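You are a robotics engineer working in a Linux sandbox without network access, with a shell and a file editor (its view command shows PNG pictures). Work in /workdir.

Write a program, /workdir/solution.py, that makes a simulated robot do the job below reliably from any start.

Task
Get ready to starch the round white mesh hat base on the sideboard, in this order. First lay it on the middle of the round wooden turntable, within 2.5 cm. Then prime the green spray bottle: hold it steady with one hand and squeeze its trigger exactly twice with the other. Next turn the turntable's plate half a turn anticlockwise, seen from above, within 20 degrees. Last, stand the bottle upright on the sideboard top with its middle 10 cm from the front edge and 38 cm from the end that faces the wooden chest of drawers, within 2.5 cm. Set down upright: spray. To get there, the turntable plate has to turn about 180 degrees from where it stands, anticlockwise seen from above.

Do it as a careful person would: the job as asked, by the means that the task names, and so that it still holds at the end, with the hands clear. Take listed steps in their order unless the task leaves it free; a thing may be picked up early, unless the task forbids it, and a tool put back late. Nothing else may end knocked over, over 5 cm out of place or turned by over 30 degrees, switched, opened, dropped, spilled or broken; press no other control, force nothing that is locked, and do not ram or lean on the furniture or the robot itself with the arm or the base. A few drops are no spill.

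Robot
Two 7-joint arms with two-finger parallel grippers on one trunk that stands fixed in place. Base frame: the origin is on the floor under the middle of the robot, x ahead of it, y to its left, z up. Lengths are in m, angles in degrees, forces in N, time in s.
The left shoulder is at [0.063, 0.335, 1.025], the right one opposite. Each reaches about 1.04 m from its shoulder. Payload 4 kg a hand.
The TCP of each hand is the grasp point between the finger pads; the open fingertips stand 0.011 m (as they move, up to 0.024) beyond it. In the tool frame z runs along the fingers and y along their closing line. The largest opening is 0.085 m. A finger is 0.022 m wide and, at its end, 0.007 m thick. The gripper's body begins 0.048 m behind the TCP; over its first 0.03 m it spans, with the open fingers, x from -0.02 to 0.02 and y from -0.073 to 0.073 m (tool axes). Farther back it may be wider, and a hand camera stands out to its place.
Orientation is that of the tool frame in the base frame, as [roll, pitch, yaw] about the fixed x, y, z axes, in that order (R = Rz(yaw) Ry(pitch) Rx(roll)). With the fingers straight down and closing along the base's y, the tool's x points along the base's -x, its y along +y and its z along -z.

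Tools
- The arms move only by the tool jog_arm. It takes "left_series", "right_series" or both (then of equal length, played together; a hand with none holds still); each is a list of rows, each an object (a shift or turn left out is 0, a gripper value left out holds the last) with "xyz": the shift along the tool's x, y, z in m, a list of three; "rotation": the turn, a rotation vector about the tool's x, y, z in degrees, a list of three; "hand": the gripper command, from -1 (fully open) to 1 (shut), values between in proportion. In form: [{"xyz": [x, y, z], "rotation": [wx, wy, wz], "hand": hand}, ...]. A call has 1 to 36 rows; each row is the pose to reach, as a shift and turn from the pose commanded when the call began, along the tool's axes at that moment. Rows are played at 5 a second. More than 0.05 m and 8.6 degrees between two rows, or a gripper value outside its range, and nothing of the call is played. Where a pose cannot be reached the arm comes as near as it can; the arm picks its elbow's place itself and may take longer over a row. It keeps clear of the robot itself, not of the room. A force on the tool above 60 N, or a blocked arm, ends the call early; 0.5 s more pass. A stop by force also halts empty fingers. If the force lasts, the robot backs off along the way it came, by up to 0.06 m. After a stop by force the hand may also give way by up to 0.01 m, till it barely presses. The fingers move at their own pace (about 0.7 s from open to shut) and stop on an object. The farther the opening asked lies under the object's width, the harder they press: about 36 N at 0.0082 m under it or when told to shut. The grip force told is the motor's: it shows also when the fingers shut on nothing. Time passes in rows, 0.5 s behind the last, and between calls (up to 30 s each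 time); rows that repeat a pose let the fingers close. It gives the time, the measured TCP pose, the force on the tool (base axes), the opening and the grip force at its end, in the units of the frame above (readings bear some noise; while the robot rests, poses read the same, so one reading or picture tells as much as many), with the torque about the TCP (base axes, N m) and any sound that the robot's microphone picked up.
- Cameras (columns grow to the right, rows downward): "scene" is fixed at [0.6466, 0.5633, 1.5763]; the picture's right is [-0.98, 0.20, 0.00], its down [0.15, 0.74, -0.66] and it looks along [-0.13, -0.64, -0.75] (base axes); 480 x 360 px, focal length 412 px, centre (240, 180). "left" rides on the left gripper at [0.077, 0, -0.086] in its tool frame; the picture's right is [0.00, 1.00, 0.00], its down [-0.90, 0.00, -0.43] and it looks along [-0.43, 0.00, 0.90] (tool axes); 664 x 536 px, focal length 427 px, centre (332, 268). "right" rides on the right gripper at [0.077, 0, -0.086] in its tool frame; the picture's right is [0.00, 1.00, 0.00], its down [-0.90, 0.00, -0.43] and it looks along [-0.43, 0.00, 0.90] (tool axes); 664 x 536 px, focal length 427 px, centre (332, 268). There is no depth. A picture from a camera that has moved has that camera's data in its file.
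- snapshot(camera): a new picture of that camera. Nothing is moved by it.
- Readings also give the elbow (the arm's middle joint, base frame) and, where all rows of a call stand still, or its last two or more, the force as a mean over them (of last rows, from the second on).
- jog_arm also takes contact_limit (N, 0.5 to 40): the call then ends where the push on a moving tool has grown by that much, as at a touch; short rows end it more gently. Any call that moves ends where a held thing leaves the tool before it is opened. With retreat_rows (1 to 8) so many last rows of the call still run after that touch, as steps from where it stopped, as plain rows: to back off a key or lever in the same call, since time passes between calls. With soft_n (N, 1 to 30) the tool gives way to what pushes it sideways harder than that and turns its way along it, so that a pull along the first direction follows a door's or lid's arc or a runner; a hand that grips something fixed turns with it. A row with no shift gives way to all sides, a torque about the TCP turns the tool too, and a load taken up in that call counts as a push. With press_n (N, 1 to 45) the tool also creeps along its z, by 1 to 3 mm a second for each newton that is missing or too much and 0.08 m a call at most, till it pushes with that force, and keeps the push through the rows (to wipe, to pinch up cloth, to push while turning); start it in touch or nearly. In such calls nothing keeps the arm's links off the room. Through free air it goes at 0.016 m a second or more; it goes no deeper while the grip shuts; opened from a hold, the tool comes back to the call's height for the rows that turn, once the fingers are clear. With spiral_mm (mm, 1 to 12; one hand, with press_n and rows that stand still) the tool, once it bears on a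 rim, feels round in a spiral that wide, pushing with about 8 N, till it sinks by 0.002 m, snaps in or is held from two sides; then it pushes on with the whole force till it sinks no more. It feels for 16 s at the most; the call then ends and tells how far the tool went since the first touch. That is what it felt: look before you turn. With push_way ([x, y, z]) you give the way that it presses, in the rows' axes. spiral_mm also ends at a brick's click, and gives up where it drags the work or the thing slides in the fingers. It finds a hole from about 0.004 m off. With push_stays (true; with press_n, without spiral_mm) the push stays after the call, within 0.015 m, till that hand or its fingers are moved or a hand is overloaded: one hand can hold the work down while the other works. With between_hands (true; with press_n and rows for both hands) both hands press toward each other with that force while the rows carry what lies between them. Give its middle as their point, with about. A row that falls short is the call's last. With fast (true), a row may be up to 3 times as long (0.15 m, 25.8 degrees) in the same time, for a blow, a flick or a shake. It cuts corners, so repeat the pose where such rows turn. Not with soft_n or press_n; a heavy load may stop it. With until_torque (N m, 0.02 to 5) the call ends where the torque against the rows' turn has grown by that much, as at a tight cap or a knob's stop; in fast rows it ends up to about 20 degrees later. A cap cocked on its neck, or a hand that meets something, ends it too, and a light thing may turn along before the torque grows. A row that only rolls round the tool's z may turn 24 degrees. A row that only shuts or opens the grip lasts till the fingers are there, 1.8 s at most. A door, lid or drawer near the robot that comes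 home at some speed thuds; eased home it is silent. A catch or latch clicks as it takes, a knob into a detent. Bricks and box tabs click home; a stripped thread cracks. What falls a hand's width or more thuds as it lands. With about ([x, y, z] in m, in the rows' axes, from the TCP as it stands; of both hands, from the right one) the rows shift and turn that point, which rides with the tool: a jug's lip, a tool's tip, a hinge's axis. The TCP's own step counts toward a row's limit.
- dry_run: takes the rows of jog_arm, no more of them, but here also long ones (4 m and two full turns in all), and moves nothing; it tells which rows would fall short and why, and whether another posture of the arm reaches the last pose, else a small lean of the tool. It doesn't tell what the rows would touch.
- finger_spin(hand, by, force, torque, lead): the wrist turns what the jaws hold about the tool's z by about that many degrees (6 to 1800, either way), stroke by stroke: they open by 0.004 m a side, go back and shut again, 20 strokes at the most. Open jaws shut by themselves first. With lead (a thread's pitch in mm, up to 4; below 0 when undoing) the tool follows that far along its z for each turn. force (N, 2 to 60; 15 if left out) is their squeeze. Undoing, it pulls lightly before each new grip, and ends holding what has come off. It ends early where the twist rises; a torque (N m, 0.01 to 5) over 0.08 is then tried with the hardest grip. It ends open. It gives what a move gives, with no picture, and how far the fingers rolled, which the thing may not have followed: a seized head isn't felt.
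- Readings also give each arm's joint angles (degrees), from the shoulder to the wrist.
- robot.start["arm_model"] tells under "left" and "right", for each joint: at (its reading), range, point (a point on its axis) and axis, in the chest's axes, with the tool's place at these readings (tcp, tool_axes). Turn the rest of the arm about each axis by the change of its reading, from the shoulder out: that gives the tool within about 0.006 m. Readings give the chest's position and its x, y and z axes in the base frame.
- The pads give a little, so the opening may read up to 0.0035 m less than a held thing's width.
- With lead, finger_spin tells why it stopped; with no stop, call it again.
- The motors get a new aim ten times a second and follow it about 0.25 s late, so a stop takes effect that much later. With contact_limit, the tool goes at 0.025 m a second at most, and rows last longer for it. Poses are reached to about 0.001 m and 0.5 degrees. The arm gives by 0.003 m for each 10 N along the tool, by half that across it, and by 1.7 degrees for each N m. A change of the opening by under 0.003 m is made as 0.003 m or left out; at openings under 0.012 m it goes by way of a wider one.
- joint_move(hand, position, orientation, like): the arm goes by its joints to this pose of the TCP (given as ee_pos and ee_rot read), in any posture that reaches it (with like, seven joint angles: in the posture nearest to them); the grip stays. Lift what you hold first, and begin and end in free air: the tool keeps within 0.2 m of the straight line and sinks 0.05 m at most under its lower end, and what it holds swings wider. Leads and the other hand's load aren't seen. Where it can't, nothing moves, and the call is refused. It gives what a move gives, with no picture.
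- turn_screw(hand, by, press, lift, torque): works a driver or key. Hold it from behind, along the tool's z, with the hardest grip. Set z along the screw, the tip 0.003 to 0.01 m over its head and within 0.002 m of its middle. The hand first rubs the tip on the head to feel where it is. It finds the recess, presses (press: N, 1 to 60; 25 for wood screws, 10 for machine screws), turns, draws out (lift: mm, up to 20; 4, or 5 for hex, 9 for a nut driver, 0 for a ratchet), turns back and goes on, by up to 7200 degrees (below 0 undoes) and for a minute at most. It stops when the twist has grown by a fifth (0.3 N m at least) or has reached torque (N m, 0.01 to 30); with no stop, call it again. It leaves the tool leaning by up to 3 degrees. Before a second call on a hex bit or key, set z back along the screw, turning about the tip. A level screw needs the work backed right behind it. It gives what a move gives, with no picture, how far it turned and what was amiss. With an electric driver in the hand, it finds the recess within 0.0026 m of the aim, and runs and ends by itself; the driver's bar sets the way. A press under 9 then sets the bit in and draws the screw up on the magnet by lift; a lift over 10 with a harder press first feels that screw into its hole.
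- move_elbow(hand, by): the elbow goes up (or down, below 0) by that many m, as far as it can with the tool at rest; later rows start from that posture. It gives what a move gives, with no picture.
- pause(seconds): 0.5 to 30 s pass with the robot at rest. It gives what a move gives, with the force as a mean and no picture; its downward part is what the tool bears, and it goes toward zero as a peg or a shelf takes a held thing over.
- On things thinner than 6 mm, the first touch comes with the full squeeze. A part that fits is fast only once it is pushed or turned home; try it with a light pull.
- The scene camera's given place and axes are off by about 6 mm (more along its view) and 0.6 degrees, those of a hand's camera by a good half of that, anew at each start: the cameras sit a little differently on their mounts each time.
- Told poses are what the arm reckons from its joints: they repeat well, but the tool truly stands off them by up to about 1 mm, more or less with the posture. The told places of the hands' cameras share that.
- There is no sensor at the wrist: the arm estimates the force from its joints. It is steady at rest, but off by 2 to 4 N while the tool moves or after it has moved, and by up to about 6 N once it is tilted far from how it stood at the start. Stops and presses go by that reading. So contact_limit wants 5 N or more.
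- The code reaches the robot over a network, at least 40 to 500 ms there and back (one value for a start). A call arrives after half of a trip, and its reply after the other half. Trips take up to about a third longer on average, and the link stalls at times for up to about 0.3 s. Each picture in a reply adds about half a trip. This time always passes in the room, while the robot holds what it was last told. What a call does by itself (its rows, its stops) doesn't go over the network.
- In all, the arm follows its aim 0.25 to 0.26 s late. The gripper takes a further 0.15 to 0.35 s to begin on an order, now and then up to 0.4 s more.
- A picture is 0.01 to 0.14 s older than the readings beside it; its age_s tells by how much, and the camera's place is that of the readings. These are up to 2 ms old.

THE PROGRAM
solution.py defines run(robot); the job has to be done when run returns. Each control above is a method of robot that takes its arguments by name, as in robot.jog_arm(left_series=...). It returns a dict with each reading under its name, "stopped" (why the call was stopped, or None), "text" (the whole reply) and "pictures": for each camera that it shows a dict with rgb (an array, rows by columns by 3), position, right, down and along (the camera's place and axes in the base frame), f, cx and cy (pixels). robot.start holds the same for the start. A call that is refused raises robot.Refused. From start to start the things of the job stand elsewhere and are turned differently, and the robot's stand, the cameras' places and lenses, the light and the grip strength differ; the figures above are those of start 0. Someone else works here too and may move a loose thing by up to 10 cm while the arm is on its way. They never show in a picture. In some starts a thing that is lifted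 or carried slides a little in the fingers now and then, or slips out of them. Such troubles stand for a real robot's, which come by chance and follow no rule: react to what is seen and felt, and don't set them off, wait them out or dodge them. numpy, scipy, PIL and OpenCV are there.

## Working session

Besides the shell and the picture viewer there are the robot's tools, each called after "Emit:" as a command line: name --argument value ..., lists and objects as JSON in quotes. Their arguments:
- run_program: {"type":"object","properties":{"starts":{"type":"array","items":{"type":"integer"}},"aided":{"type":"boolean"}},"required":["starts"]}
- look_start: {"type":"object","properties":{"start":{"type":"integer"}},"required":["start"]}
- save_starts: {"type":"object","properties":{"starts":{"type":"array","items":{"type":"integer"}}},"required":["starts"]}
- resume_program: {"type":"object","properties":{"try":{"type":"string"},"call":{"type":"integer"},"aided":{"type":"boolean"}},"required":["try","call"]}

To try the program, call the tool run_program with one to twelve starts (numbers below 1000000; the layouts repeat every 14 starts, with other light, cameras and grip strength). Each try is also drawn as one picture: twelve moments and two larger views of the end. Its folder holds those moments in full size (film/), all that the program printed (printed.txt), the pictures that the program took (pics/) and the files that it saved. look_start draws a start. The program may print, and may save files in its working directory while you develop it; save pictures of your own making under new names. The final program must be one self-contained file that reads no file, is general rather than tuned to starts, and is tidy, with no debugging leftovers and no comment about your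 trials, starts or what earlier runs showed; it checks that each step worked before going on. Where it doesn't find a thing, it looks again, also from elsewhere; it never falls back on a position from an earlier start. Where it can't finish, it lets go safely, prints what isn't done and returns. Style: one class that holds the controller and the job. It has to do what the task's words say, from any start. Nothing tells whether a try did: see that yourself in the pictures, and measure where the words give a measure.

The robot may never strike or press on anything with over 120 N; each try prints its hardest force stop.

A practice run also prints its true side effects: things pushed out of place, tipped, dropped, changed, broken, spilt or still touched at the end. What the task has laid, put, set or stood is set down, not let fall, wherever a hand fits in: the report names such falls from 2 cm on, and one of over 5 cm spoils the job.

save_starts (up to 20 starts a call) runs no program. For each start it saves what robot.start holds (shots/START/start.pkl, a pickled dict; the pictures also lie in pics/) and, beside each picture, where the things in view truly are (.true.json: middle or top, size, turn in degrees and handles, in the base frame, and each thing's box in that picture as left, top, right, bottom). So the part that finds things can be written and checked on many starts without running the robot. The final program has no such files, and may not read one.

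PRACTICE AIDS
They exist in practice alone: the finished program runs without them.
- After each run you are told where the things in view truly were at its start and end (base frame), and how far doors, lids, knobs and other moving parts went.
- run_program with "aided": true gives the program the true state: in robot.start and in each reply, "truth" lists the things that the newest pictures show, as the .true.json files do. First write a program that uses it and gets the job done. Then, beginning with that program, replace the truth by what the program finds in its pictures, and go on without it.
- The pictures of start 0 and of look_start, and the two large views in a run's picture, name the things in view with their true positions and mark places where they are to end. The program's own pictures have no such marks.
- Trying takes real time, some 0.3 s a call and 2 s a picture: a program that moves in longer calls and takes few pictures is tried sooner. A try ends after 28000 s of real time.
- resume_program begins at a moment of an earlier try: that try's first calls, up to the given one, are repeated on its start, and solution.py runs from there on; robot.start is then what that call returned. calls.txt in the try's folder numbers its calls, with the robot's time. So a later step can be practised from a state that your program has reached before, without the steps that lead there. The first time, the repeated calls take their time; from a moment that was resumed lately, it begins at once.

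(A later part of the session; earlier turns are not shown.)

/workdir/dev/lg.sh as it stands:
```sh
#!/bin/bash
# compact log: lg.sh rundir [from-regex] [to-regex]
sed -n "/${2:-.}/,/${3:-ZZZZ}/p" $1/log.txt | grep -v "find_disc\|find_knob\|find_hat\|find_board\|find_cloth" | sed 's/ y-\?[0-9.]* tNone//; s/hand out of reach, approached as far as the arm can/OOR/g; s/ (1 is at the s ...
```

```bash
cd /workdir; sed -n 420,900p dev/core.py
```

```text
        grid = self.level_grid(self.outside(self.board, [0.2, -0.6]), 0.3, TOP + 0.02, 0.005)
        red = np.any([self.sample(view, view["colours"]["red"], grid) > 0.5 for view in views], 0)
        cloth = cv2.morphologyEx(red.astype(np.uint8), cv2.MORPH_OPEN, np.ones((21, 21))) > 0
        return self.within(self.board, grid[cloth])[:, 1].max() + 0.045 if cloth.any() else None

    @staticmethod
    def bottle_shape():
        """The bottle as convex parts, each a colour and its corner points."""
        def rounded(*levels, power=1.0):
            turn = np.linspace(0, 2 * np.pi, 20, endpoint=False)
            c, s = (np.sign(v) * abs(v) ** power for v in (np.cos(turn), np.sin(turn)))
            return np.vstack([np.column_stack([a * c, b * s, np.full(20, z)]) for a, b, z in levels])

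        def slab(half, *outline):
            return np.array([(x, y, z) for x, z in outline for y in (-half, half)])

        return [
            ("green", rounded((0.040, 0.025, 0.004), (0.040, 0.025, 0.080), power=0.7)),
            ("green", rounded((0.040, 0.025, 0.080), (0.031, 0.020, 0.105), (0.015, 0.015, 0.135), power=0.85)),
            ("green", rounded((0.014, 0.014, 0.135), (0.014, 0.014, 0.160))),
            ("orange", rounded((0.017, 0.017, 0.160), (0.017, 0.017, 0.180))),
            ("orange", rounded((0.011, 0.011, 0.180), (0.011, 0.011, 0.190))),
            ("orange", slab(0.0065, (-0.041, 0.200), (-0.030, 0.198), (-0.0385, 0.175), (-0.0465, 0.175))),
            ("orange", slab(0.0065, (-0.0465, 0.175), (-0.0385, 0.175), (-0.036, 0.154), (-0.042, 0.153))),
            ("white", slab(0.012, (-0.041, 0.202), (-0.041, 0.223), (0.030, 0.222), (0.040, 0.190), (0.0, 0.190))),
            ("orange", slab(0.008, (-0.059, 0.206), (-0.059, 0.222), (-0.042, 0.222), (-0.042, 0.206))),
        ]

    def bottle_overlap(self, view, place):
        """How well the upright bottle at this place covers the green and the orange of a view, from 0 to 1."""
        parts = [(colour, np.column_stack([self.outside(place, points[:, :2]), TOP + points[:, 2]]))
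                 for colour, points in self.bottle_parts]
        parts.sort(key=lambda part: -np.linalg.norm(part[1].mean(0) - view["position"]))
        codes = {"green": 1, "orange": 2, "white": 0}
        drawn = np.zeros(view["shade"].shape[:2], np.uint8)
        for colour, points in parts:
            pixels = np.clip(self.project(view, points), -4000, 4000)
            cv2.fillConvexPoly(drawn, cv2.convexHull(np.int32(16 * pixels)), codes[colour], shift=4)
        overlap = 0.0
        for colour in ("green", "orange"):
            seen, expected = view["colours"][colour], drawn == codes[colour]
            both = np.count_nonzero(seen & expected)
            unseen = np.count_nonzero(expected & ~view["colours"]["dark"] & ~seen)
            overlap += 0.5 * both / (np.count_nonzero(seen) + 0.5 * unseen + 50)
        return overlap

    def find_bottle(self, views, guess=None):
        """The bottle's place (x, y, yaw) if it stands upright in the views, else None."""
        def fitted(place, size, tries):
            simplex = place + size * np.vstack([[0, 0, 0], np.diag([0.01, 0.01, 12.0])])
            return minimize(lambda place: -sum(self.bottle_overlap(view, place) for view in views), place,
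                            method="Nelder-Mead", options={"initial_simplex": simplex, "maxfev": tries})

        guesses = [guess]
        if guess is None:
            grid = self.level_grid((0.75, -0.1), 0.45, TOP, 0.005)
            votes = sum(self.sample(view, view["colours"]["green"], grid + [0, 0, z])
                        for view in views for z in np.arange(0.01, 0.13, 0.02))
            votes = cv2.GaussianBlur(votes, (0, 0), 3)
            foot = grid[np.unravel_index(votes.argmax(), votes.shape)][:2]
            guesses = [np.array([*foot, yaw]) for yaw in range(-180, 180, 45)]
        rough = min((fitted(guess, 1.5, 30) for guess in guesses), key=lambda fit: fit.fun)
        place = fitted(fitted(rough.x, 1.0, 50).x, 0.3, 50).x
        if max(self.bottle_overlap(view, place) for view in views) < 0.58:
            return None
        return np.array([*place[:2], self.wrapped(place[2])])

    def find_hat(self, views, near, span):
        """The hat base's middle and the height of what it lies on, or None."""
        finds = []
        for z in (TOP, TOP + PLATE[1]):
            found = self.find_disc(views, HAT[0], z + HAT[1], "pale", near, span, 0.3)
            if found and (np.linalg.norm(found[0] - self.plate) < PLATE[0]) == (z > TOP):
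                finds.append((found[1], *found[0], z))
        return np.array(max(finds)[1:]) if finds else None

    def find_knob(self, views):
        found = self.find_disc(views, KNOB[0], TOP + KNOB[1], "wood", self.plate, PLATE[0], 0.3, 0.0008, KNOB_ORBIT)
        return self.bearing(found[0] - self.plate) if found else None

    def knob_point(self, angle):
        return np.array([*(self.plate + self.turned([KNOB_ORBIT, 0], angle)), TOP + KNOB[1]])

    def read_views(self, views):
        """Place everything from views over the whole top; tell what is missing."""
        def disc(thing, colour, least):
            found = self.find_disc(views, thing[0], TOP + thing[1], colour, np.array([0.72, 0.0]), 0.48, least)
            return found[0] if found else None

        self.plate = disc(PLATE, "wood", 0.4)
        if self.plate is None:
            return "turntable"
        if self.board is None:
            self.board = self.find_board(views)
        if self.board is None:
            return "sideboard's edges"
        if self.cloth_edge is None:
            self.cloth_edge = self.find_cloth_edge(views)
        self.jar, self.timer = disc(JAR, "wood", 0.4), disc(TIMER, "red", 0.35)
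        self.knob = self.find_knob(views)
        self.hat = self.find_hat(views, self.outside(self.board, [DEPTH / 2, -0.33]), 0.4)
        self.bottle = self.find_bottle(views)
        for name, place in (("turntable's knob", self.knob), ("hat base", self.hat), ("upright bottle", self.bottle)):
            if place is None:
                return name
        return None

    def survey(self):
        """Look over the top with both hands, and from further places while something is missing."""
        views, missing = [], "sideboard"
        for outlook in OUTLOOKS:
            if self.travel({hand: np.array([*place, 0, 0]) for hand, place in outlook.items()},
                           dict.fromkeys(HANDS, OPEN)):
                views += [self.photo(hand) for hand in HANDS]
            if len(views) > 2:
                missing = self.read_views(views)
                if missing is None and self.jar is not None and self.timer is not None:
                    return
        if missing:
            raise RuntimeError(f"the {missing} could not be found")

    # ------------------------------------------------------------------ hat base

    def pinch(self, place, z, radius, pitch):
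        """Both hands' poses, with their shut fingers on either side of a place (x, y, turn of the pair)."""
        return {hand: self.pose_at((*self.outside(place, [0, side * radius]), z + PINCH_HEIGHT),
                                   self.turned([pitch, -side * PINCH_LEAN], place[2]),
                                   place[2] - 90 * side, PINCH_CORNER)
                for hand, side in HANDS.items()}

    def pinch_cost(self, place, z, pitch):
        """How crowded it is for both hands to come down at a place."""
        room = [self.hand_room(hand, [self.shifted(pose, up) for up in np.arange(0, 0.11, 0.02)], 0, ("hat",))
                for hand, pose in self.pinch(place, z, PINCH_CLEAR, pitch).items()]
        return self.crowding(room) + 0.15 * (place[2] / 60) ** 2

    def plan_pinch(self):
        """The place with the turn of the pair, the hands' forward lean, and the place of the release."""
        plans = []
        for pitch in (12, 23, 34):
            options = [min((self.pinch_cost(np.array([*middle, turn]), z, pitch), *middle, turn)
                           for turn in range(-60, 61, 10))
                       for middle, z in ((self.hat[:2], self.hat[2]), (self.plate, TOP + PLATE[1]))]
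            plans.append((options[0][0] + options[1][0] + 0.01 * pitch, pitch, *options))
        _, pitch, pick, drop = min(plans)
        if max(pick[0], drop[0]) > 1.2:
            raise RuntimeError("there is no room for both hands at the hat base")
        return np.array(pick[1:]), pitch, np.array(drop[1:])

    def plan_hat_way(self, pick, pitch, drop):
        """The way to the plate and the height at which to go it: as low as the things allow."""
        rim = np.array([self.turned([0.052, 0], angle) for angle in range(0, 360, 20)])
        plans = []
        for (bend, way), z in itertools.product(self.ways(pick, drop, 0.012), (TOP + 0.046, TOP + 0.08)):
            poses = [self.pinch(place, z, PINCH_TIGHT, pitch) for place in way[::2]]
            room = [self.hand_room(hand, [pair[hand] for pair in poses], 0, ("hat", "plate")) for hand in HANDS]
            wall = np.insert(way[::2, None, :2] + rim, 2, z + 0.012, axis=2)
            room.append(self.clearance(wall, 0.012, ("hat", "plate")))
            plans.append((self.crowding(room) + 2 * bend + 15 * (z - TOP), way, z))
        return min(plans, key=lambda plan: plan[0])[1:]

    def look_at_hat(self, span):
        """Place the hat base from where the hands are; tell how far that is from its last place."""
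        found = self.find_hat([self.photo(hand) for hand in HANDS], self.hat, span)
        if found is None:
            return np.inf
        shift, self.hat = np.linalg.norm(found - self.hat), found
        return shift

    def reach_hat(self, pick, pitch):
        """Bring the fingers down beside the hat base; tell whether it lies between them."""
        def around(up):
            return self.pinch(np.array([*self.hat[:2], pick[2]]), self.hat[2] + up, PINCH_CLEAR, pitch)

        return (self.travel(around(0.09), dict.fromkeys(HANDS, 0.0))
                and self.look_at_hat(0.13) < 0.015
                and self.move(around(0.06))
                and self.move(around(0.0), step=0.005, contact_limit=TOUCH)
                and self.look_at_hat(0.05) < 0.008
                and self.move(around(0.0)))

    def carry_hat(self, pick, pitch, drop):
        """Pinch the hat base, carry it over the plate's middle and lay it down."""
        way, z = self.plan_hat_way(pick, pitch, drop)
        self.move(self.pinch(pick, self.hat[2], PINCH_TIGHT, pitch), step=0.003)
        self.photo("left"); self.photo("right")
        self.move(self.pinch(pick, z, PINCH_TIGHT, pitch), step=0.01)
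        self.photo("left"); self.photo("right")
        poses = [self.pinch(place, z, PINCH_TIGHT, pitch) for place in way[1:]]
        self.play({hand: [pair[hand] for pair in poses] for hand in HANDS})
        self.photo("left"); self.photo("right")
        self.move(self.pinch(drop, TOP + PLATE[1] + 0.001, PINCH_TIGHT, pitch), step=0.004, contact_limit=TOUCH)
        self.move(self.pinch(drop, TOP + PLATE[1] + 0.001, PINCH_CLEAR, pitch), step=0.003)
        self.move(self.pinch(drop, TOP + PLATE[1] + 0.10, PINCH_CLEAR, pitch), step=0.02)

    def hat_offset(self):
        return np.linalg.norm(self.hat[:2] - self.plate) if self.hat[2] > TOP else np.inf

    def lay_hat(self):
        for _ in range(ATTEMPTS):
            pick, pitch, drop = self.plan_pinch()
            if self.reach_hat(pick, pitch):
                self.carry_hat(np.array([*self.hat[:2], pick[2]]), pitch, drop)
            self.survey()
            if self.hat_offset() < 0.014:
                return
        raise RuntimeError("the hat base did not come to lie on the plate's middle")

    # -------------------------------------------------------------------- bottle

    def head_pose(self, place, grip, up=0.0):
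        """The right hand's pose on the head of the bottle that stands at a place."""
        heading = self.wrapped(place[2] + grip[0])
        return np.array([*place[:2], TOP + HEAD_HEIGHT + up, *self.turned([grip[1], 0], heading), heading])

    def head_cost(self, place, grip):
        """How crowded it is for the open right hand to come to the bottle's head."""
        pose = self.head_pose(place, grip)
        poses = [self.shifted(pose, away, away) for away in np.arange(0, 0.051, 0.01)]
        return self.crowding(self.hand_room("right", poses, HEAD_OPEN, ("bottle",)))

    def plan_grip(self, goal):
        def cost(grip):
            return self.head_cost(self.bottle, grip) + self.head_cost(goal, grip) + ((grip[1] - 38) / 40) ** 2

        grip = min(itertools.product((0,), (22, 30, 38, 45, 52)), key=cost)
        if cost(grip) > 1.5:
            raise RuntimeError("there is no room for the hand at the bottle")
        return grip

    def plan_bottle_way(self, goal):
        body = np.array([(x, 0, z, radius) for x, radius in ((-0.015, 0.026), (0.015, 0.026))
                         for z in (0.03, 0.06, 0.09)] + [(0, 0, 0.14, 0.02), (-0.04, 0, 0.18, 0.018)])
        plans = []
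        for bend, way in self.ways(self.bottle, goal, 0.010):
            balls = np.array([np.column_stack([self.outside(place, body[:, :2]), TOP + body[:, 2]]) for place in way])
            poses = [self.head_pose(place, self.grip, BOTTLE_LIFT) for place in way]
            room = [self.clearance(balls, body[:, 3], ("bottle",)),
                    self.hand_room("right", poses, HEAD_GAPS[1], ("bottle",)),
                    self.within(self.board, way)[:, 0] - 0.04]
            plans.append((self.crowding(room) + 2 * bend, way))
        return min(plans, key=lambda plan: plan[0])[1]

    def bottle_shift(self, place):
        """How far a place that the bottle was seen at lies from the known one."""
        if place is None:
            return np.inf
        return np.linalg.norm(place[:2] - self.bottle[:2]) + 0.0004 * abs(self.wrapped(place[2] - self.bottle[2]))

    def look_at_bottle(self):
        """Place the bottle from where the hands are; tell how far that is from its last place."""
        views = [self.photo(hand) for hand in HANDS]
        found = self.find_bottle(views, self.bottle)
        shift = self.bottle_shift(found)
        if found is not None:
            self.bottle = found
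        return shift

    def holds_bottle(self):
        return HEAD_GAPS[0] < self.gap("right") < HEAD_GAPS[1] and self.reading["right_gripper_force"] > 10

    def watch_pose(self):
        """The left hand's pose from which its camera sees the bottle from the side."""
        spot = self.outside(self.board, [-0.02, -0.12])
        heading = np.clip(self.bearing(self.bottle[:2] - spot), -65, -35)
        return np.array([*spot, 1.12, *self.turned([68, 0], heading), heading])

    def take_bottle(self, goal):
        """Grip the bottle's head with the right hand; tell whether it is held."""
        def at_head(up, back):
            return {"right": self.shifted(self.head_pose(self.bottle, self.grip), up, back)}

        self.grip = self.plan_grip(goal)
        if not (self.travel({"left": self.watch_pose(), **at_head(0.0, 0.13)}, {"left": OPEN, "right": HEAD_OPEN})
                and self.look_at_bottle() < 0.02):
            return False
        if (self.move(at_head(0.015, 0.04))
                and self.move(at_head(0.0, 0.0), step=0.005, contact_limit=TOUCH)
                and self.bottle_shift(self.find_bottle([self.photo("left")], self.bottle)) < 0.018):
            self.play({"right": [self.aim["right"]] * 5}, {"right": [0.036, 0.036, 0.0, 0.0, 0.0]})
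            if self.holds_bottle():
                return True
        self.leave_bottle()
        return False

    def carry_bottle(self, goal):
        """Carry the held bottle just over the top and stand it at the goal; tell whether it is still held there."""
        way = self.plan_bottle_way(goal)
        self.move({"right": self.head_pose(self.bottle, self.grip, BOTTLE_LIFT)}, step=0.004)
        arrived = self.holds_bottle() and self.play(
            {"right": [self.head_pose(place, self.grip, BOTTLE_LIFT) for place in way[1:]]})
        x, y, *_, heading = self.aim["right"]
        self.bottle = np.array([x, y, self.wrapped(heading - self.grip[0])])
        if not self.holds_bottle():
            return False
        self.move({"right": self.head_pose(self.bottle, self.grip)}, step=0.003, contact_limit=TOUCH)
        return arrived and self.holds_bottle()

    def leave_bottle(self):
        self.play({"right": [self.aim["right"]] * 6}, {"right": [0.03, 0.03, 0.04, *[HEAD_OPEN] * 3]})
        self.play(self.legs([{"right": self.shifted(self.aim["right"], up, back)}
                             for up, back in ((0.015, 0.04), (0.0, 0.13))], 0.02))

    def bring_bottle(self, goal):
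        """End with the bottle standing at the goal and its head in the right hand."""
        for _ in range(ATTEMPTS):
            if self.holds_bottle() or self.take_bottle(goal):
                if self.carry_bottle(goal):
                    return
                self.leave_bottle()
            self.survey()
        raise RuntimeError("the bottle could not be carried")

    def bottle_goal(self):
        """Where the bottle's axis stands when its middle is at the place asked for."""
        return np.array([*self.outside(self.board, np.add(BOTTLE_PLACE, [-BOTTLE_MIDDLE, 0])), self.board[2]])

    def stand_bottle(self):
        goal = self.bottle_goal()
        for _ in range(ATTEMPTS):
            self.bring_bottle(goal)
            self.leave_bottle()
            self.survey()
            if np.linalg.norm(self.bottle[:2] - goal[:2]) < 0.010:
                return
        raise RuntimeError("the bottle did not come to stand at its place")

    # ------------------------------------------------------------------- trigger

    def trigger_pose(self, place, gap=OPEN, aside=0.0, up=0.0):
        """The left hand's pose from the bottle's side, one finger behind the collar and one before the trigger."""
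        x = COLLAR_BACK - np.clip(gap, TRIGGER_HOME_GAP, TRIGGER_FREE_GAP) / 2
        heading = place[2] - 90
        return np.array([*self.outside(place, [x, aside]), TOP + TRIGGER_HEIGHT + up,
                         *self.turned([85, 0], heading), heading])

    def plan_priming(self):
        """A place near the bottle's last one, but not on it, with room for both hands and for turning the plate."""
        def cost(place):
            poses = [self.trigger_pose(place, aside=aside) for aside in np.arange(0, 0.11, 0.02)]
            foot = np.array([[[*self.outside(place, [x, 0]), TOP + 0.02] for x in (-0.015, 0.015)]])
            room = [*self.hand_room("left", poses, OPEN, ("bottle",)), *self.clearance(foot, 0.035, ("bottle",)),
                    np.linalg.norm(place[:2] - self.plate) - 0.24]
            return (self.crowding(room) + self.head_cost(place, (0, 38))
                    + 2 * np.linalg.norm(self.within(self.board, place) - [0.11, -0.435]) + 0.004 * place[2])

        places = [np.array([*self.outside(self.board, spot), yaw])
                  for spot in itertools.product(np.arange(0.08, 0.24, 0.03), np.arange(-0.555, -0.3, 0.03))
                  for yaw in (28, 40) if np.linalg.norm(np.subtract(spot, BOTTLE_PLACE)) > 0.05]
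        return min(places, key=cost)

    def squeeze(self, place):
        """Draw the trigger and let it back; give the opening at which the fingers stalled."""
        def stroke(gaps):
            self.play({"left": [self.trigger_pose(place, gap) for gap in gaps]}, {"left": gaps})

        stroke(np.repeat([0.068, 0.064, 0.060, 0.056, 0.052, 0.047, 0.047], 2))
        stall = self.gap("left")
        self.photo("left")
        stroke(np.repeat([0.056, 0.062, 0.070, OPEN, OPEN], 2))
        return stall

    def reach_trigger(self):
        """Bring the open left hand round the trigger and the collar; give the bottle's place, or None."""
        if not (self.travel({"left": self.trigger_pose(self.bottle, aside=0.14, up=0.09)}, {"left": OPEN})
                and self.move({"left": self.trigger_pose(self.bottle, aside=0.10)})):
            return None
        place = self.find_bottle([self.photo("left")], self.bottle)
        if self.bottle_shift(place) > 0.015:
            return None
        place[2] = self.bottle[2]
        there = (self.move({"left": self.trigger_pose(place, aside=0.045)})
                 and self.move({"left": self.trigger_pose(place)}, step=0.005, contact_limit=TOUCH))
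        return place if there else None

    def leave_trigger(self):
        self.move({"left": self.shifted(self.aim["left"], back=0.08)}, step=0.02, gaps={"left": OPEN})

    def prime_bottle(self):
        for _ in range(ATTEMPTS):
            self.bring_bottle(self.plan_priming())
            place = self.reach_trigger()
            while place is not None and self.squeezes < 2 and self.holds_bottle():
                if not 0.0485 < self.squeeze(place) < 0.0565:
                    break
                self.squeezes += 1
            self.leave_trigger()
            if self.squeezes == 2:
                return
            self.leave_bottle()
            self.survey()
        raise RuntimeError(f"the trigger was squeezed {self.squeezes} times")

    # --------------------------------------------------------------------- plate

    def knob_path(self, by, camera, pitch):
        """The left hand's poses round the orbit; it turns less than the plate, which spares the wrist."""
        shares = np.linspace(0, 1, int(abs(by) / 5) + 4)
        shares = (shares + (1 - np.cos(np.pi * shares)) / 2) / 2
        return [self.pose_at(self.knob_point(self.knob + by * share), (pitch, 0),
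                             self.knob + camera + by * (0.14 + 0.72 * share), (0, 0, 0.012)) for share in shares]

    def plan_turn(self, by):
        def cost(plan):
            path = self.knob_path(by, *plan)
            if not all(-140 < pose[5] < 170 for pose in path):
                return np.inf
            ends = [self.shifted(pose, up) for pose in (path[0], path[-1]) for up in np.arange(0, 0.11, 0.02)]
            room = [*self.hand_room("left", path, KNOB_CAGE, ("knob", "plate")),
                    *self.hand_room("left", ends, KNOB_OPEN, ("knob", "plate"))]
            return self.crowding(room) + 0.005 * plan[1] + 0.2 * (plan[0] % 360 == 0)

        plan = min(itertools.product((-360, -180, 0, 180), (15, 25, 35)), key=cost)
        if cost(plan) > 1.6:
            raise RuntimeError("there is no room to lead the knob round")
        return plan

    def look_at_knob(self):
        """Place the plate and its knob from where the left hand is; tell whether they were seen."""
        views = [self.photo("left")]
        found = self.find_disc(views, PLATE[0], TOP + PLATE[1], "wood", self.plate, 0.13, 0.2)
        if found is None:
            return False
        self.plate = found[0]
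        knob = self.find_knob(views)
        if knob is not None:
            self.knob = knob
        return knob is not None

    def lead_knob(self, by):
        """Cage the knob loosely between the left fingers and lead it round."""
        path = self.knob_path(by, *self.plan_turn(by))
        if (self.travel({"left": self.shifted(path[0], up=0.06)}, {"left": KNOB_OPEN})
                and self.move({"left": path[0]}, step=0.005, contact_limit=TOUCH)):
            self.set_gap("left", KNOB_CAGE)
            self.play({"left": path[1:]})
            self.set_gap("left", KNOB_OPEN)
        self.move({"left": self.shifted(self.aim["left"], up=0.08)}, step=0.02)

    def turn_plate(self):
        goal = None
        for _ in range(ATTEMPTS):
            self.travel({"left": np.array([*(self.plate - [0.06, 0]), 1.12, 32, 0, 0])}, {"left": OPEN})
            if not self.look_at_knob():
                continue
            goal = self.knob + 180 if goal is None else goal
            remaining = self.wrapped(goal - self.knob - 90) + 90
            if abs(remaining) < 8:
                return
            self.lead_knob(remaining)
        raise RuntimeError("the plate did not go half a turn")

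    # ----------------------------------------------------------------------- job

    def run(self):
        steps = [("laying the hat base on the turntable", self.lay_hat),
                 ("priming the bottle", self.prime_bottle),
                 ("turning the plate", self.turn_plate),
                 ("standing the bottle at its place", self.stand_bottle)]
        try:
            self.survey()
            while steps:
                steps[0][1]()
                steps.pop(0)
        except (RuntimeError, self.robot.Refused) as trouble:
            print(f"Stopped: {trouble}. Not done: {'; '.join(name for name, _ in steps)}.")
        for hand in HANDS:
            self.park(hand)


def run(robot):
    HatStarching(robot).run()
```

```bash
cd /workdir; ls runs | tail -30; python3 dev/t4.py
```

```text
004_start0
005_start0
006_start4
007_start8
008_start100
008_start101
008_start102
008_start103
008_start104
008_start105
008_start106
009_start107
009_start108
009_start109
009_start110
009_start111
009_start112
009_start113
010_start0
011_start0
012_start0
013_start1
013_start2
013_start3
013_start4
013_start5
013_start6
013_start7
014_start2
015_start1
100 None 3.3s P [5, 1] B [1, 0] 0.0 J [1, -1] T [-3, -3] H [0, -1] S [-1, -3] (-2, [np.float64(0.26), np.float64(0.81), np.float64(0.75), np.float64(0.79)]) K -179 C -0.65 [0.87, 0.77, 0.89, 0.68, 0.76, 0.63]
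101 None 3.4s P [-6, 0] B [-4, 0] 0.0 J [-2, -2] T [-1, -1] H [-5, -1] S [-4, -2] (-2, [np.float64(0.05), np.float64(0.78), np.float64(0.75), np.float64(0.74)]) K -179 C -0.65 [0.87, 0.78, 0.87, 0.65, 0.73, 0.67]
102 None 3.6s P [2, -6] B [-1, -10] 0.0 J [1, -2] T [-2, 0] H [1, -2] S [-2, 0] (0, [np.float64(0.31), np.float64(0.81), np.float64(0.7), np.float64(0.78)]) K 179 C -0.64 [0.87, 0.74, 0.9, 0.71, 0.71, 0.64]
103 None 3.3s P [1, -3] B [-2, -1] 0.0 J [-2, -7] T [-4, -6] H [0, -6] S [2, -10] (-3, [np.float64(0.0), np.float64(0.84), np.float64(0.4), np.float64(0.78)]) K -178 C -0.67 [0.83, 0.75, 0.87, 0.67, 0.75, 0.67]
104 None 3.5s P [-1, -5] B [-2, -8] 0.0 J [-12, -3] T [-6, 0] H [-4, -5] S [-5, 0] (0, [np.float64(0.0), np.float64(0.74), np.float64(0.37), np.float64(0.7)]) K -179 C -0.64 [0.87, 0.71, 0.86, 0.69, 0.77, 0.64]
105 None 3.5s P [0, -6] B [-1, -7] 0.0 J [-1, -1] T [-1, 2] H [0, 1] S [-2, 0] (-4, [np.float64(0.0), np.float64(0.8), np.float64(0.57), np.float64(0.74)]) K -179 C -0.64 [0.86, 0.77, 0.9, 0.75, 0.75, 0.63]
106 None 3.4s P [-3, -1] B [-2, -2] 0.0 J [-4, -2] T [-3, 3] H [0, 0] S [-3, -3] (-5, [np.float64(0.0), np.float64(0.86), np.float64(0.8), np.float64(0.77)]) K -179 C -0.64 [0.87, 0.75, 0.89, 0.67, 0.77, 0.66]
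107 None 3.6s P [-2, 2] B [-3, 2] 0.0 J [-2, 2] T [-3, 5] H [-2, 2] S [-2, 2] (-2, [np.float64(0.29), np.float64(0.82), np.float64(0.77), np.float64(0.78)]) K -179 C -0.65 [0.87, 0.77, 0.88, 0.69, 0.72, 0.6]
108 None 3.4s P [-4, -3] B [-3, -6] 0.0 J [-6, 0] T [-2, -2] H [-3, -1] S [-2, 1] (3, [np.float64(0.62), np.float64(0.82), np.float64(0.73), np.float64(0.82)]) K -178 C -0.64 [0.85, 0.77, 0.89, 0.73, 0.74, 0.71]
109 None 3.4s P [1, -1] B [-4, -9] 1.0 J [2, 4] T [-2, 4] H [2, 2] S [3, 0] (-3, [np.float64(0.0), np.float64(0.82), np.float64(0.41), np.float64(0.8)]) K -178 C -0.64 [0.86, 0.78, 0.85, 0.56, 0.76, 0.66]
110 None 3.5s P [1, 4] B [-1, 1] 0.0 J [1, 4] T [-3, 1] H [0, 3] S [0, -3] (-3, [np.float64(0.0), np.float64(0.84), np.float64(0.37), np.float64(0.81)]) K -179 C -0.65 [0.86, 0.75, 0.88, 0.64, 0.76, 0.67]
111 None 3.7s P [-1, -2] B [-3, -3] 0.0 J [-1, -3] T [-5, 2] H [-2, -2] S [-4, 0] (1, [np.float64(0.14), np.float64(0.66), np.float64(0.68), np.float64(0.66)]) K -180 C -0.65 [0.83, 0.8, 0.87, 0.7, 0.76, 0.65]
112 None 3.7s P [1, -2] B [-1, -4] 0.0 J [1, 1] T [-1, 1] H [2, 0] S [1, -1] (-3, [np.float64(0.0), np.float64(0.82), np.float64(0.42), np.float64(0.78)]) K -180 C -0.65 [0.88, 0.79, 0.89, 0.64, 0.74, 0.58]
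113 None 3.8s P [-3, 2] B [-5, 1] 0.0 J [-3, 2] T [2, 2] H [3, 1] S [-1, 1] (0, [np.float64(0.1), np.float64(0.79), np.float64(0.77), np.float64(0.8)]) K -179 C -0.65 [0.87, 0.72, 0.9, 0.71, 0.76, 0.69]
```

View /workdir/start0/pics/000_scene.png

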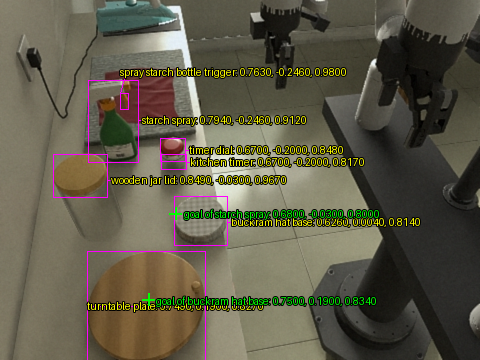

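```bash
cd /workdir; ls runs/013_start3 runs/013_start3/pics | head -70; W=200 dev/lg.sh runs/013_start3 | head -120
```

```text
runs/013_start3:
calls.txt
film
film.png
log.txt
pics
printed.txt
solution.py
truth.pkl

runs/013_start3/pics:
000_left.json
000_left.png
000_right.json
000_right.png
000_scene.json
000_scene.png
004_left.json
004_left.png
005_right.json
005_right.png
007_left.json
007_left.png
008_right.json
008_right.png
012_left.json
012_left.png
013_right.json
013_right.png
017_left.json
017_left.png
018_right.json
018_right.png
022_left.json
022_left.png
023_right.json
023_right.png
025_left.json
025_left.png
026_right.json
026_right.png
029_left.json
029_left.png
030_right.json
030_right.png
036_left.json
036_left.png
037_right.json
037_right.png
040_left.json
040_left.png
041_right.json
041_right.png
044_left.json
044_left.png
045_right.json
045_right.png
049_left.json
049_left.png
060_left.json
060_left.png
065_left.json
065_left.png
069_left.json
069_left.png
075_left.json
075_left.png
089_left.json
089_left.png
097_left.json
[2 7s] play -> True l [0.5799, 0.22, 1.2] F[0.0, 1.0, -0.1] g0.0851/0 q[34, 8, 20, 79, 6, 63, -16] r [0.58, -0.1201, 1.2005] F[-0.8, 0.5, -1.9] g0.0851/0 q[51, 14, 29, 72, 7, 66, -26]
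      pic call 3 left B[0.665, 0.013, 0.814] y87.0 t0 S[0.847, -0.167, 0.912] y0.0 t0 P[0.7, 0.19, 0.834] [-0.0, 0.0]
      pic call 4 right B[0.665, 0.013, 0.814] y87.0 t0 S[0.847, -0.167, 0.912] y0.0 t0 P[0.7, 0.19, 0.834] [-0.0, 0.0]
[5 10s] play -> True l [0.5598, 0.1198, 1.2199] F[-1.4, 0.6, 0.7] g0.0851/0 q[50, 2, 12, 94, 42, 47, -58] r [0.5599, -0.2401, 1.2204] F[-1.0, 0.5, -3.0] g0.0851/0 q[52, -7, 28, 102, 34, 39, -40]
      pic call 6 left B[0.665, 0.013, 0.814] y87.0 t0 S[0.847, -0.167, 0.912] y0.0 t0 P[0.7, 0.19, 0.834] [-0.0, 0.0]
      pic call 7 right B[0.665, 0.013, 0.814] y87.0 t0 S[0.847, -0.167, 0.912] y0.0 t0 P[0.7, 0.19, 0.834] [-0.0, 0.0]
[7 10s] find_bottle -> [0.851, -0.168, 0.103] (0.09528 0.7807 0.6992 0.7989)
[7 10s] read_views -> None board=[0.526, 0.349, 0.0] plate=[0.696, 0.192] knob=-178 hat=[0.661, 0.014, 0.8] bottle=[0.851, -0.168, 0.103] jar=[0.798, -0.031] timer=[0.614, -0.202] cloth_edge=-0.65
[7 10s] plan_pinch -> ([0.661, 0.014, 30.0] 23 [0.696, 0.192, 0.0]) 
[9 23s] play -> True l [0.6103, 0.0851, 0.9221] F[0.0, -0.7, 1.1] g0.0000/21 q[31, 29, 6, 105, 7, 13, 28] r [0.6976, -0.0654, 0.9222] F[1.1, 0.7, -0.3] g0.0000/22 q[15, 49, 12, 64, -47, 63, 133]
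      pic call 10 left B[0.665, 0.013, 0.814] y87.0 t0 S[0.847, -0.167, 0.912] y0.0 t0 P[0.7, 0.19, 0.834] [-0.0, 0.0]
      pic call 11 right B[0.665, 0.013, 0.814] y87.0 t0 S[0.847, -0.167, 0.912] y0.0 t0 P[0.7, 0.19, 0.834] [-0.0, 0.0]
[11 23s] look_at_hat -> 0.004529 
[12 24s] play -> True l [0.6136, 0.0831, 0.892] F[-1.0, -0.2, 2.5] g0.0000/22 q[32, 32, 8, 106, 7, 8, 27] r [0.701, -0.0681, 0.8921] F[0.7, -1.0, -1.6] g0.0000/22 q[14, 51, 11, 65, -48, 60, 135]
[13 28s] play -> True l [0.6144, 0.0829, 0.8315] F[-1.2, 0.2, 0.5] g0.0000/22 q[33, 39, 9, 108, 7, -1, 26] r [0.7007, -0.0675, 0.8311] F[-1.4, -0.3, 0.0] g0.0000/22 q[13, 56, 9, 68, -50, 55, 141]
      pic call 14 left B[0.665, 0.013, 0.814] y87.0 t0 S[0.847, -0.167, 0.912] y0.0 t0 P[0.7, 0.19, 0.834] [-0.0, 0.0]
      pic call 15 right B[0.665, 0.013, 0.814] y87.0 t0 S[0.847, -0.167, 0.912] y0.0 t0 P[0.7, 0.19, 0.834] [-0.0, 0.0]
[15 28s] look_at_hat -> 0.0006081 
[16 29s] play -> True l [0.6144, 0.0829, 0.8315] F[-1.2, 0.4, 0.3] g0.0000/22 q[33, 39, 9, 108, 7, -1, 26] r [0.7008, -0.0677, 0.8317] F[-1.4, -0.3, 0.0] g0.0000/22 q[13, 56, 9, 68, -50, 55, 141]
[16 29s] reach_hat -> True 
[16 29s] plan_hat_way -> (arr(19, 3) 0.846) 
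[17 31s] play -> True l [0.6227, 0.0705, 0.8308] F[-4.4, 6.0, 2.7] g0.0000/22 q[35, 40, 10, 105, 6, 2, 25] r [0.6939, -0.0575, 0.8322] F[4.4, -5.8, -0.8] g0.0000/21 q[15, 55, 9, 70, -50, 52, 140]
      pic call 18 left B[0.667, 0.01, 0.815] y86.0 t1 S[0.847, -0.167, 0.912] y0.0 t0 P[0.7, 0.19, 0.834] [-0.0, 0.0]
      pic call 19 right B[0.667, 0.011, 0.815] y86.0 t1 S[0.847, -0.167, 0.912] y0.0 t0 P[0.7, 0.19, 0.834] [-0.0, 0.0]
[20 34s] play -> True l [0.6237, 0.0668, 0.8766] F[-2.6, 0.8, 0.2] g0.0000/22 q[34, 35, 9, 103, 7, 8, 25] r [0.6916, -0.0527, 0.8775] F[0.5, -1.5, -2.0] g0.0000/22 q[15, 51, 10, 68, -48, 57, 136]
      pic call 21 left B[0.666, 0.011, 0.862] y86.0 t1 S[0.847, -0.167, 0.912] y0.0 t0 P[0.7, 0.19, 0.834] [-0.0, 0.0]
      pic call 22 right B[0.666, 0.011, 0.862] y86.0 t1 S[0.847, -0.167, 0.912] y0.0 t0 P[0.7, 0.19, 0.834] [-0.0, 0.0]
[23 38s] play -> True l [0.688, 0.2605, 0.8778] F[0.9, 1.3, 0.7] g0.0000/22 q[-33, 52, -48, 89, 20, 29, 80] r [0.6875, 0.1254, 0.8769] F[0.3, -2.0, -1.2] g0.0000/22 q[45, 53, 26, 67, -50, 37, 90]
      pic call 24 left B[0.697, 0.192, 0.861] y57.0 t5 S[0.847, -0.167, 0.912] y0.0 t0 P[0.7, 0.19, 0.834] [-0.0, 0.0]
      pic call 25 right B[0.697, 0.192, 0.862] y57.0 t5 S[0.847, -0.167, 0.912] y0.0 t0 P[0.7, 0.19, 0.834] [-0.0, 0.0]
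[26 40s] play -> True l [0.6876, 0.2596, 0.8665] F[1.1, -0.1, 1.4] g0.0000/22 q[-33, 52, -48, 89, 20, 28, 80] r [0.6874, 0.1248, 0.8665] F[0.6, -0.3, -1.4] g0.0000/22 q[44, 54, 25, 68, -50, 36, 91]
[27 42s] play -> True l [0.6877, 0.2791, 0.8667] F[1.1, 0.8, 1.1] g0.0000/22 q[-35, 53, -49, 89, 20, 29, 82] r [0.688, 0.1047, 0.8662] F[-0.1, 0.5, -2.1] g0.0000/22 q[42, 52, 23, 71, -51, 34, 94]
[28 44s] play -> True l [0.6881, 0.279, 0.9659] F[0.1, -0.5, 1.4] g0.0000/22 q[-37, 46, -54, 82, 16, 42, 81] r [0.6868, 0.1054, 0.9649] F[0.1, 0.8, -2.0] g0.0000/22 q[45, 47, 30, 64, -45, 46, 84]
[28 44s] carry_hat -> None 
[29 49s] play -> True l [0.5803, 0.2202, 1.1997] F[0.0, -0.1, 0.2] g0.0848/0 q[-8, 10, -32, 77, 18, 65, -25] r [0.5796, -0.1206, 1.2004] F[-0.2, 0.8, -2.1] g0.0851/0 q[77, 23, 74, 73, -18, 68, -8]
      pic call 30 left B[0.698, 0.192, 0.848] y56.0 t0 S[0.847, -0.167, 0.912] y0.0 t0 P[0.7, 0.19, 0.834] [-0.0, -0.0]
      pic call 31 right B[0.698, 0.192, 0.848] y56.0 t0 S[0.847, -0.167, 0.912] y0.0 t0 P[0.7, 0.19, 0.834] [-0.0, -0.0]
[32 52s] play -> True l [0.5596, 0.1194, 1.2202] F[-1.8, 0.5, -0.2] g0.0848/0 q[7, 4, -35, 93, 46, 49, -60] r [0.5598, -0.2402, 1.2205] F[-1.6, 1.0, -1.6] g0.0851/0 q[128, 15, 130, 103, -17, 35, 6]
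      pic call 33 left B[0.698, 0.192, 0.848] y56.0 t0 S[0.847, -0.167, 0.912] y0.0 t0 P[0.7, 0.19, 0.834] [-0.0, -0.0]
      pic call 34 right B[0.698, 0.192, 0.848] y56.0 t0 S[0.847, -0.167, 0.912] y0.0 t0 P[0.7, 0.19, 0.834] [-0.0, -0.0]
[34 52s] find_bottle -> [0.851, -0.167, 0.504] (0.08909 0.7727 0.7119 0.796)
[34 52s] read_views -> None board=[0.526, 0.349, 0.0] plate=[0.696, 0.192] knob=-177.8 hat=[0.694, 0.193, 0.834] bottle=[0.851, -0.167, 0.504] jar=[0.797, -0.031] timer=[0.614, -0.202] cloth_edge=-0.6
[34 52s] lay_hat -> None 
[34 52s] plan_priming -> [0.636, -0.086, 28.0] 
[34 52s] plan_grip -> (0 38) 
[35 61s] play -> True l [0.5063, 0.2293, 1.1201] F[0.1, -1.9, 0.8] g0.0848/0 q[2, 6, 29, 126, -84, 68, 127] r [0.7716, -0.1674, 1.116] F[-0.3, 0.1, -1.8] g0.0652/0 q[42, 40, 55, 61, -35, 56, 5]
      pic call 36 left B[0.698, 0.192, 0.848] y56.0 t0 S[0.847, -0.167, 0.912] y0.0 t0 P[0.7, 0.19, 0.834] [-0.0, -0.0]
      pic call 37 right B[0.698, 0.192, 0.848] y56.0 t0 S[0.847, -0.167, 0.912] y0.0 t0 P[0.7, 0.19, 0.834] [-0.0, -0.0]
[37 61s] find_bottle -> [0.854, -0.169, -2.773] (0.5521 0.5978)
[37 61s] look_at_bottle -> 0.00468 
[38 63s] play -> True r [0.8294, -0.1677, 1.0606] F[-0.1, 0.4, -2.1] g0.0652/0 q[36, 49, 53, 52, -37, 54, 0]
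[39 66s] play -> True r [0.8546, -0.169, 1.0138] F[0.0, 0.7, -1.2] g0.0652/0 q[33, 54, 50, 51, -39, 51, 0]
      pic call 40 left B[0.698, 0.192, 0.848] y56.0 t0 S[0.847, -0.167, 0.912] y0.0 t0 P[0.7, 0.19, 0.834] [-0.0, -0.0]
[40 66s] find_bottle -> [0.85, -0.16, -15.683] (0.638)
[41 69s] play -> True r [0.8542, -0.1684, 1.0146] F[0.3, 1.1, -1.1] g0.0239/27 q[33, 54, 50, 51, -39, 51, 0]
[41 69s] take_bottle -> True 
[41 69s] plan_bottle_way -> arr(27, 3) 
[42 71s] play -> True r [0.8543, -0.1692, 1.0238] F[-0.5, 1.0, -6.9] g0.0239/27 q[34, 54, 53, 49, -40, 53, 1]
[44 79s] play -> True r [0.6356, -0.0858, 1.0239] F[0.7, 0.5, -6.7] g0.0239/27 q[45, 24, 34, 97, -41, 31, 40]
[45 80s] play -> True r [0.6362, -0.0852, 1.0143] F[0.7, 1.1, -5.2] g0.0239/26 q[44, 24, 33, 98, -42, 29, 42]
[45 80s] carry_bottle -> True 
[46 83s] play -> True l [0.557, 0.0306, 1.0521] F[2.0, -0.6, 1.6] g0.0848/0 q[16, 35, 16, 125, -120, 82, 157]
[47 84s] play -> True l [0.5759, -0.0047, 0.9618] F[1.9, 2.2, 0.0] g0.0848/0 q[19, 50, 14, 121, -128, 87, 166]
      pic call 48 left B[0.698, 0.192, 0.848] y56.0 t0 S[0.63, -0.089, 0.912] y28.0 t0 P[0.7, 0.19, 0.834] [-0.0, -0.0]
[48 84s] find_bottle -> [0.639, -0.081, 27.89] (0.765)
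[49 86s] play -> True l [0.6043, -0.049, 0.9613] F[3.3, 1.0, 1.2] g0.0848/0 q[23, 51, 12, 113, -132, 81, 162]
[50 88s] play -> True l [0.6258, -0.0883, 0.962] F[0.4, 2.9, 1.4] g0.0848/0 q[26, 52, 11, 107, -136, 75, 160]
[50 88s] reach_trigger -> [0.639, -0.081, 28.0] 
      !! call 51 jog_arm None {'heard': 'click'}
[51 93s] play -> True l [0.6288, -0.0854, 0.96] F[-2.7, 0.2, -0.5] g0.0517/16 q[26, 53, 11, 107, -135, 76, 159]
      pic call 52 left B[0.698, 0.192, 0.848] y56.0 t0 S[0.632, -0.091, 0.913] y28.0 t0 P[0.7, 0.19, 0.834] [20.0, -0.0]
[53 96s] play -> True l [0.6255, -0.0879, 0.9619] F[2.8, 1.3, 0.7] g0.0851/0 q[26, 52, 11, 107, -136, 75, 159]
[53 96s] squeeze -> 0.0517 
      !! call 54 jog_arm None {'heard': 'click'}
[54 101s] play -> True l [0.629, -0.0853, 0.9598] F[-1.7, 0.9, 1.3] g0.0511/15 q[26, 53, 11, 106, -135, 76, 159]
      pic call 55 left B[0.698, 0.192, 0.848] y56.0 t0 S[0.632, -0.091, 0.913] y28.0 t0 P[0.7, 0.19, 0.834] [20.0, -0.0]
[56 104s] play -> True l [0.6255, -0.0879, 0.9617] F[1.2, 0.2, 2.1] g0.0851/0 q[26, 52, 11, 107, -136, 75, 159]
[56 104s] squeeze -> 0.0511 
[57 106s] play -> True l [0.5881, -0.0183, 0.9691] F[1.4, 1.6, 1.9] g0.0851/0 q[21, 49, 14, 118, -129, 84, 163]
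[57 106s] prime_bottle -> None 
[59 112s] play -> True l [0.6361, 0.1917, 1.1205] F[-1.8, -0.7, 2.3] g0.0851/0 q[53, 21, 50, 82, -14, 52, -4]
      pic call 60 left B[0.698, 0.192, 0.848] y56.0 t0 S[0.63, -0.089, 0.912] y28.0 t0 P[0.7, 0.19, 0.834] [-0.0, -0.0]
[60 112s] look_at_knob -> True 
[60 112s] plan_turn -> (180 15) 
[61 116s] play -> True l [0.5991, 0.191, 0.929] F[-1.4, 0.0, 2.2] g0.0452/0 q[46, 36, 48, 92, -31, 50, -17]
[62 119s] play -> True l [0.5997, 0.1909, 0.8693] F[-0.3, -3.0, 1.9] g0.0452/0 q[44, 40, 43, 96, -36, 42, -13]
[63 121s] play -> True l [0.5994, 0.1908, 0.869] F[-0.8, -2.3, 1.8] g0.0232/0 q[44, 40, 43, 97, -36, 42, -13]
[65 130s] play -> True l [0.7892, 0.1959, 0.8695] F[-0.7, -0.6, 0.2] g0.0232/1 q[31, 67, 64, 48, -59, 73, -144]
[66 132s] play -> True l [0.7893, 0.1961, 0.8695] F[-0.3, -0.5, 0.4] g0.0452/0 q[31, 67, 64, 48, -59, 73, -144]
[67 133s] play -> True l [0.7888, 0.1957, 0.9493] F[0.4, -1.7, -0.9] g0.0452/0 q[28, 62, 65, 39, -56, 82, -150]
[67 133s] lead_knob -> None 
[69 140s] play -> True l [0.6369, 0.1922, 1.1201] F[-0.1, 1.0, 0.6] g0.0851/0 q[56, 23, 57, 82, -19, 53, 1]
      pic call 70 left B[0.702, 0.188, 0.848] y-123.0 t0 S[0.63, -0.089, 0.912] y28.0 t0 P[0.7, 0.19, 0.834] [-0.0, 181.2]
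[70 140s] look_at_knob -> True 
[70 140s] turn_plate -> None 
[70 140s] plan_bottle_way -> arr(13, 3) 
[71 142s] play -> True r [0.6361, -0.0855, 1.0231] F[0.0, -0.3, -7.3] g0.0239/27 q[45, 24, 34, 97, -41, 31, 40]
[72 145s] play -> True r [0.6305, -0.0303, 1.0241] F[-0.8, 0.9, -6.5] g0.0239/27 q[75, 39, 65, 88, -30, 38, -10]
[73 147s] play -> True r [0.6314, -0.0308, 1.0144] F[-0.6, 1.4, -5.6] g0.0239/27 q[75, 40, 64, 89, -30, 37, -10]
[73 147s] carry_bottle -> True 
[74 149s] play -> True r [0.6312, -0.0304, 1.0137] F[-0.6, 0.8, -1.8] g0.0648/0 q[75, 40, 64, 89, -30, 37, -10]
[75 151s] play -> True r [0.5509, -0.0301, 1.1163] F[-0.5, 1.4, -1.5] g0.0648/0 q[94, 31, 80, 88, -19, 50, -18]
[76 154s] play -> True l [0.5803, 0.2203, 1.2] F[-0.6, 1.5, 0.4] g0.0851/0 q[66, 12, 63, 79, -8, 63, -5] r [0.5801, -0.1194, 1.2004] F[-1.0, 0.3, -1.1] g0.0851/0 q[77, 23, 75, 73, -19, 68, -8]
      pic call 77 left B[0.702, 0.188, 0.848] y-123.0 t0 S[0.625, -0.031, 0.912] y0.0 t0 P[0.7, 0.19, 0.834] [-0.0, 181.2]
      pic call 78 right B[0.702, 0.188, 0.848] y-123.0 t0 S[0.625, -0.031, 0.912] y0.0 t0 P[0.7, 0.19, 0.834] [-0.0, 181.2]
[79 157s] play -> True l [0.5598, 0.1192, 1.22] F[-0.9, 0.8, 0.5] g0.0851/0 q[99, 3, 64, 95, 38, 45, -54] r [0.5598, -0.2401, 1.2205] F[-1.4, -0.4, -3.5] g0.0851/0 q[129, 15, 130, 103, -15, 35, 4]
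      pic call 80 left B[0.702, 0.188, 0.848] y-123.0 t0 S[0.625, -0.031, 0.912] y0.0 t0 P[0.7, 0.19, 0.834] [-0.0, 181.2]
      pic call 81 right B[0.702, 0.188, 0.848] y-123.0 t0 S[0.625, -0.031, 0.912] y0.0 t0 P[0.7, 0.19, 0.834] [-0.0, 181.2]
[81 157s] find_bottle -> [0.63, -0.032, 2.786] (0.6843 0.7459 0.3691 0.5878)
[81 157s] read_views -> None board=[0.526, 0.349, 0.0] plate=[0.696, 0.192] knob=-0.8324 hat=[0.697, 0.189, 0.834] bottle=[0.63, -0.032, 2.786] jar=[0.797, -0.032] timer=[0.614, -0.202] cloth_edge=-0.
[81 157s] stand_bottle -> None 
[82 163s] play -> True l [0.4501, 0.3003, 1.1798] F[0.2, 0.3, 1.4] g0.0851/0 q[97, -26, 55, 95, 37, 81, -41]
[83 165s] play -> True r [0.4497, -0.2998, 1.1805] F[-0.7, 0.1, -1.5] g0.0851/0 q[130, 13, 142, 95, -13, 70, 12]
```

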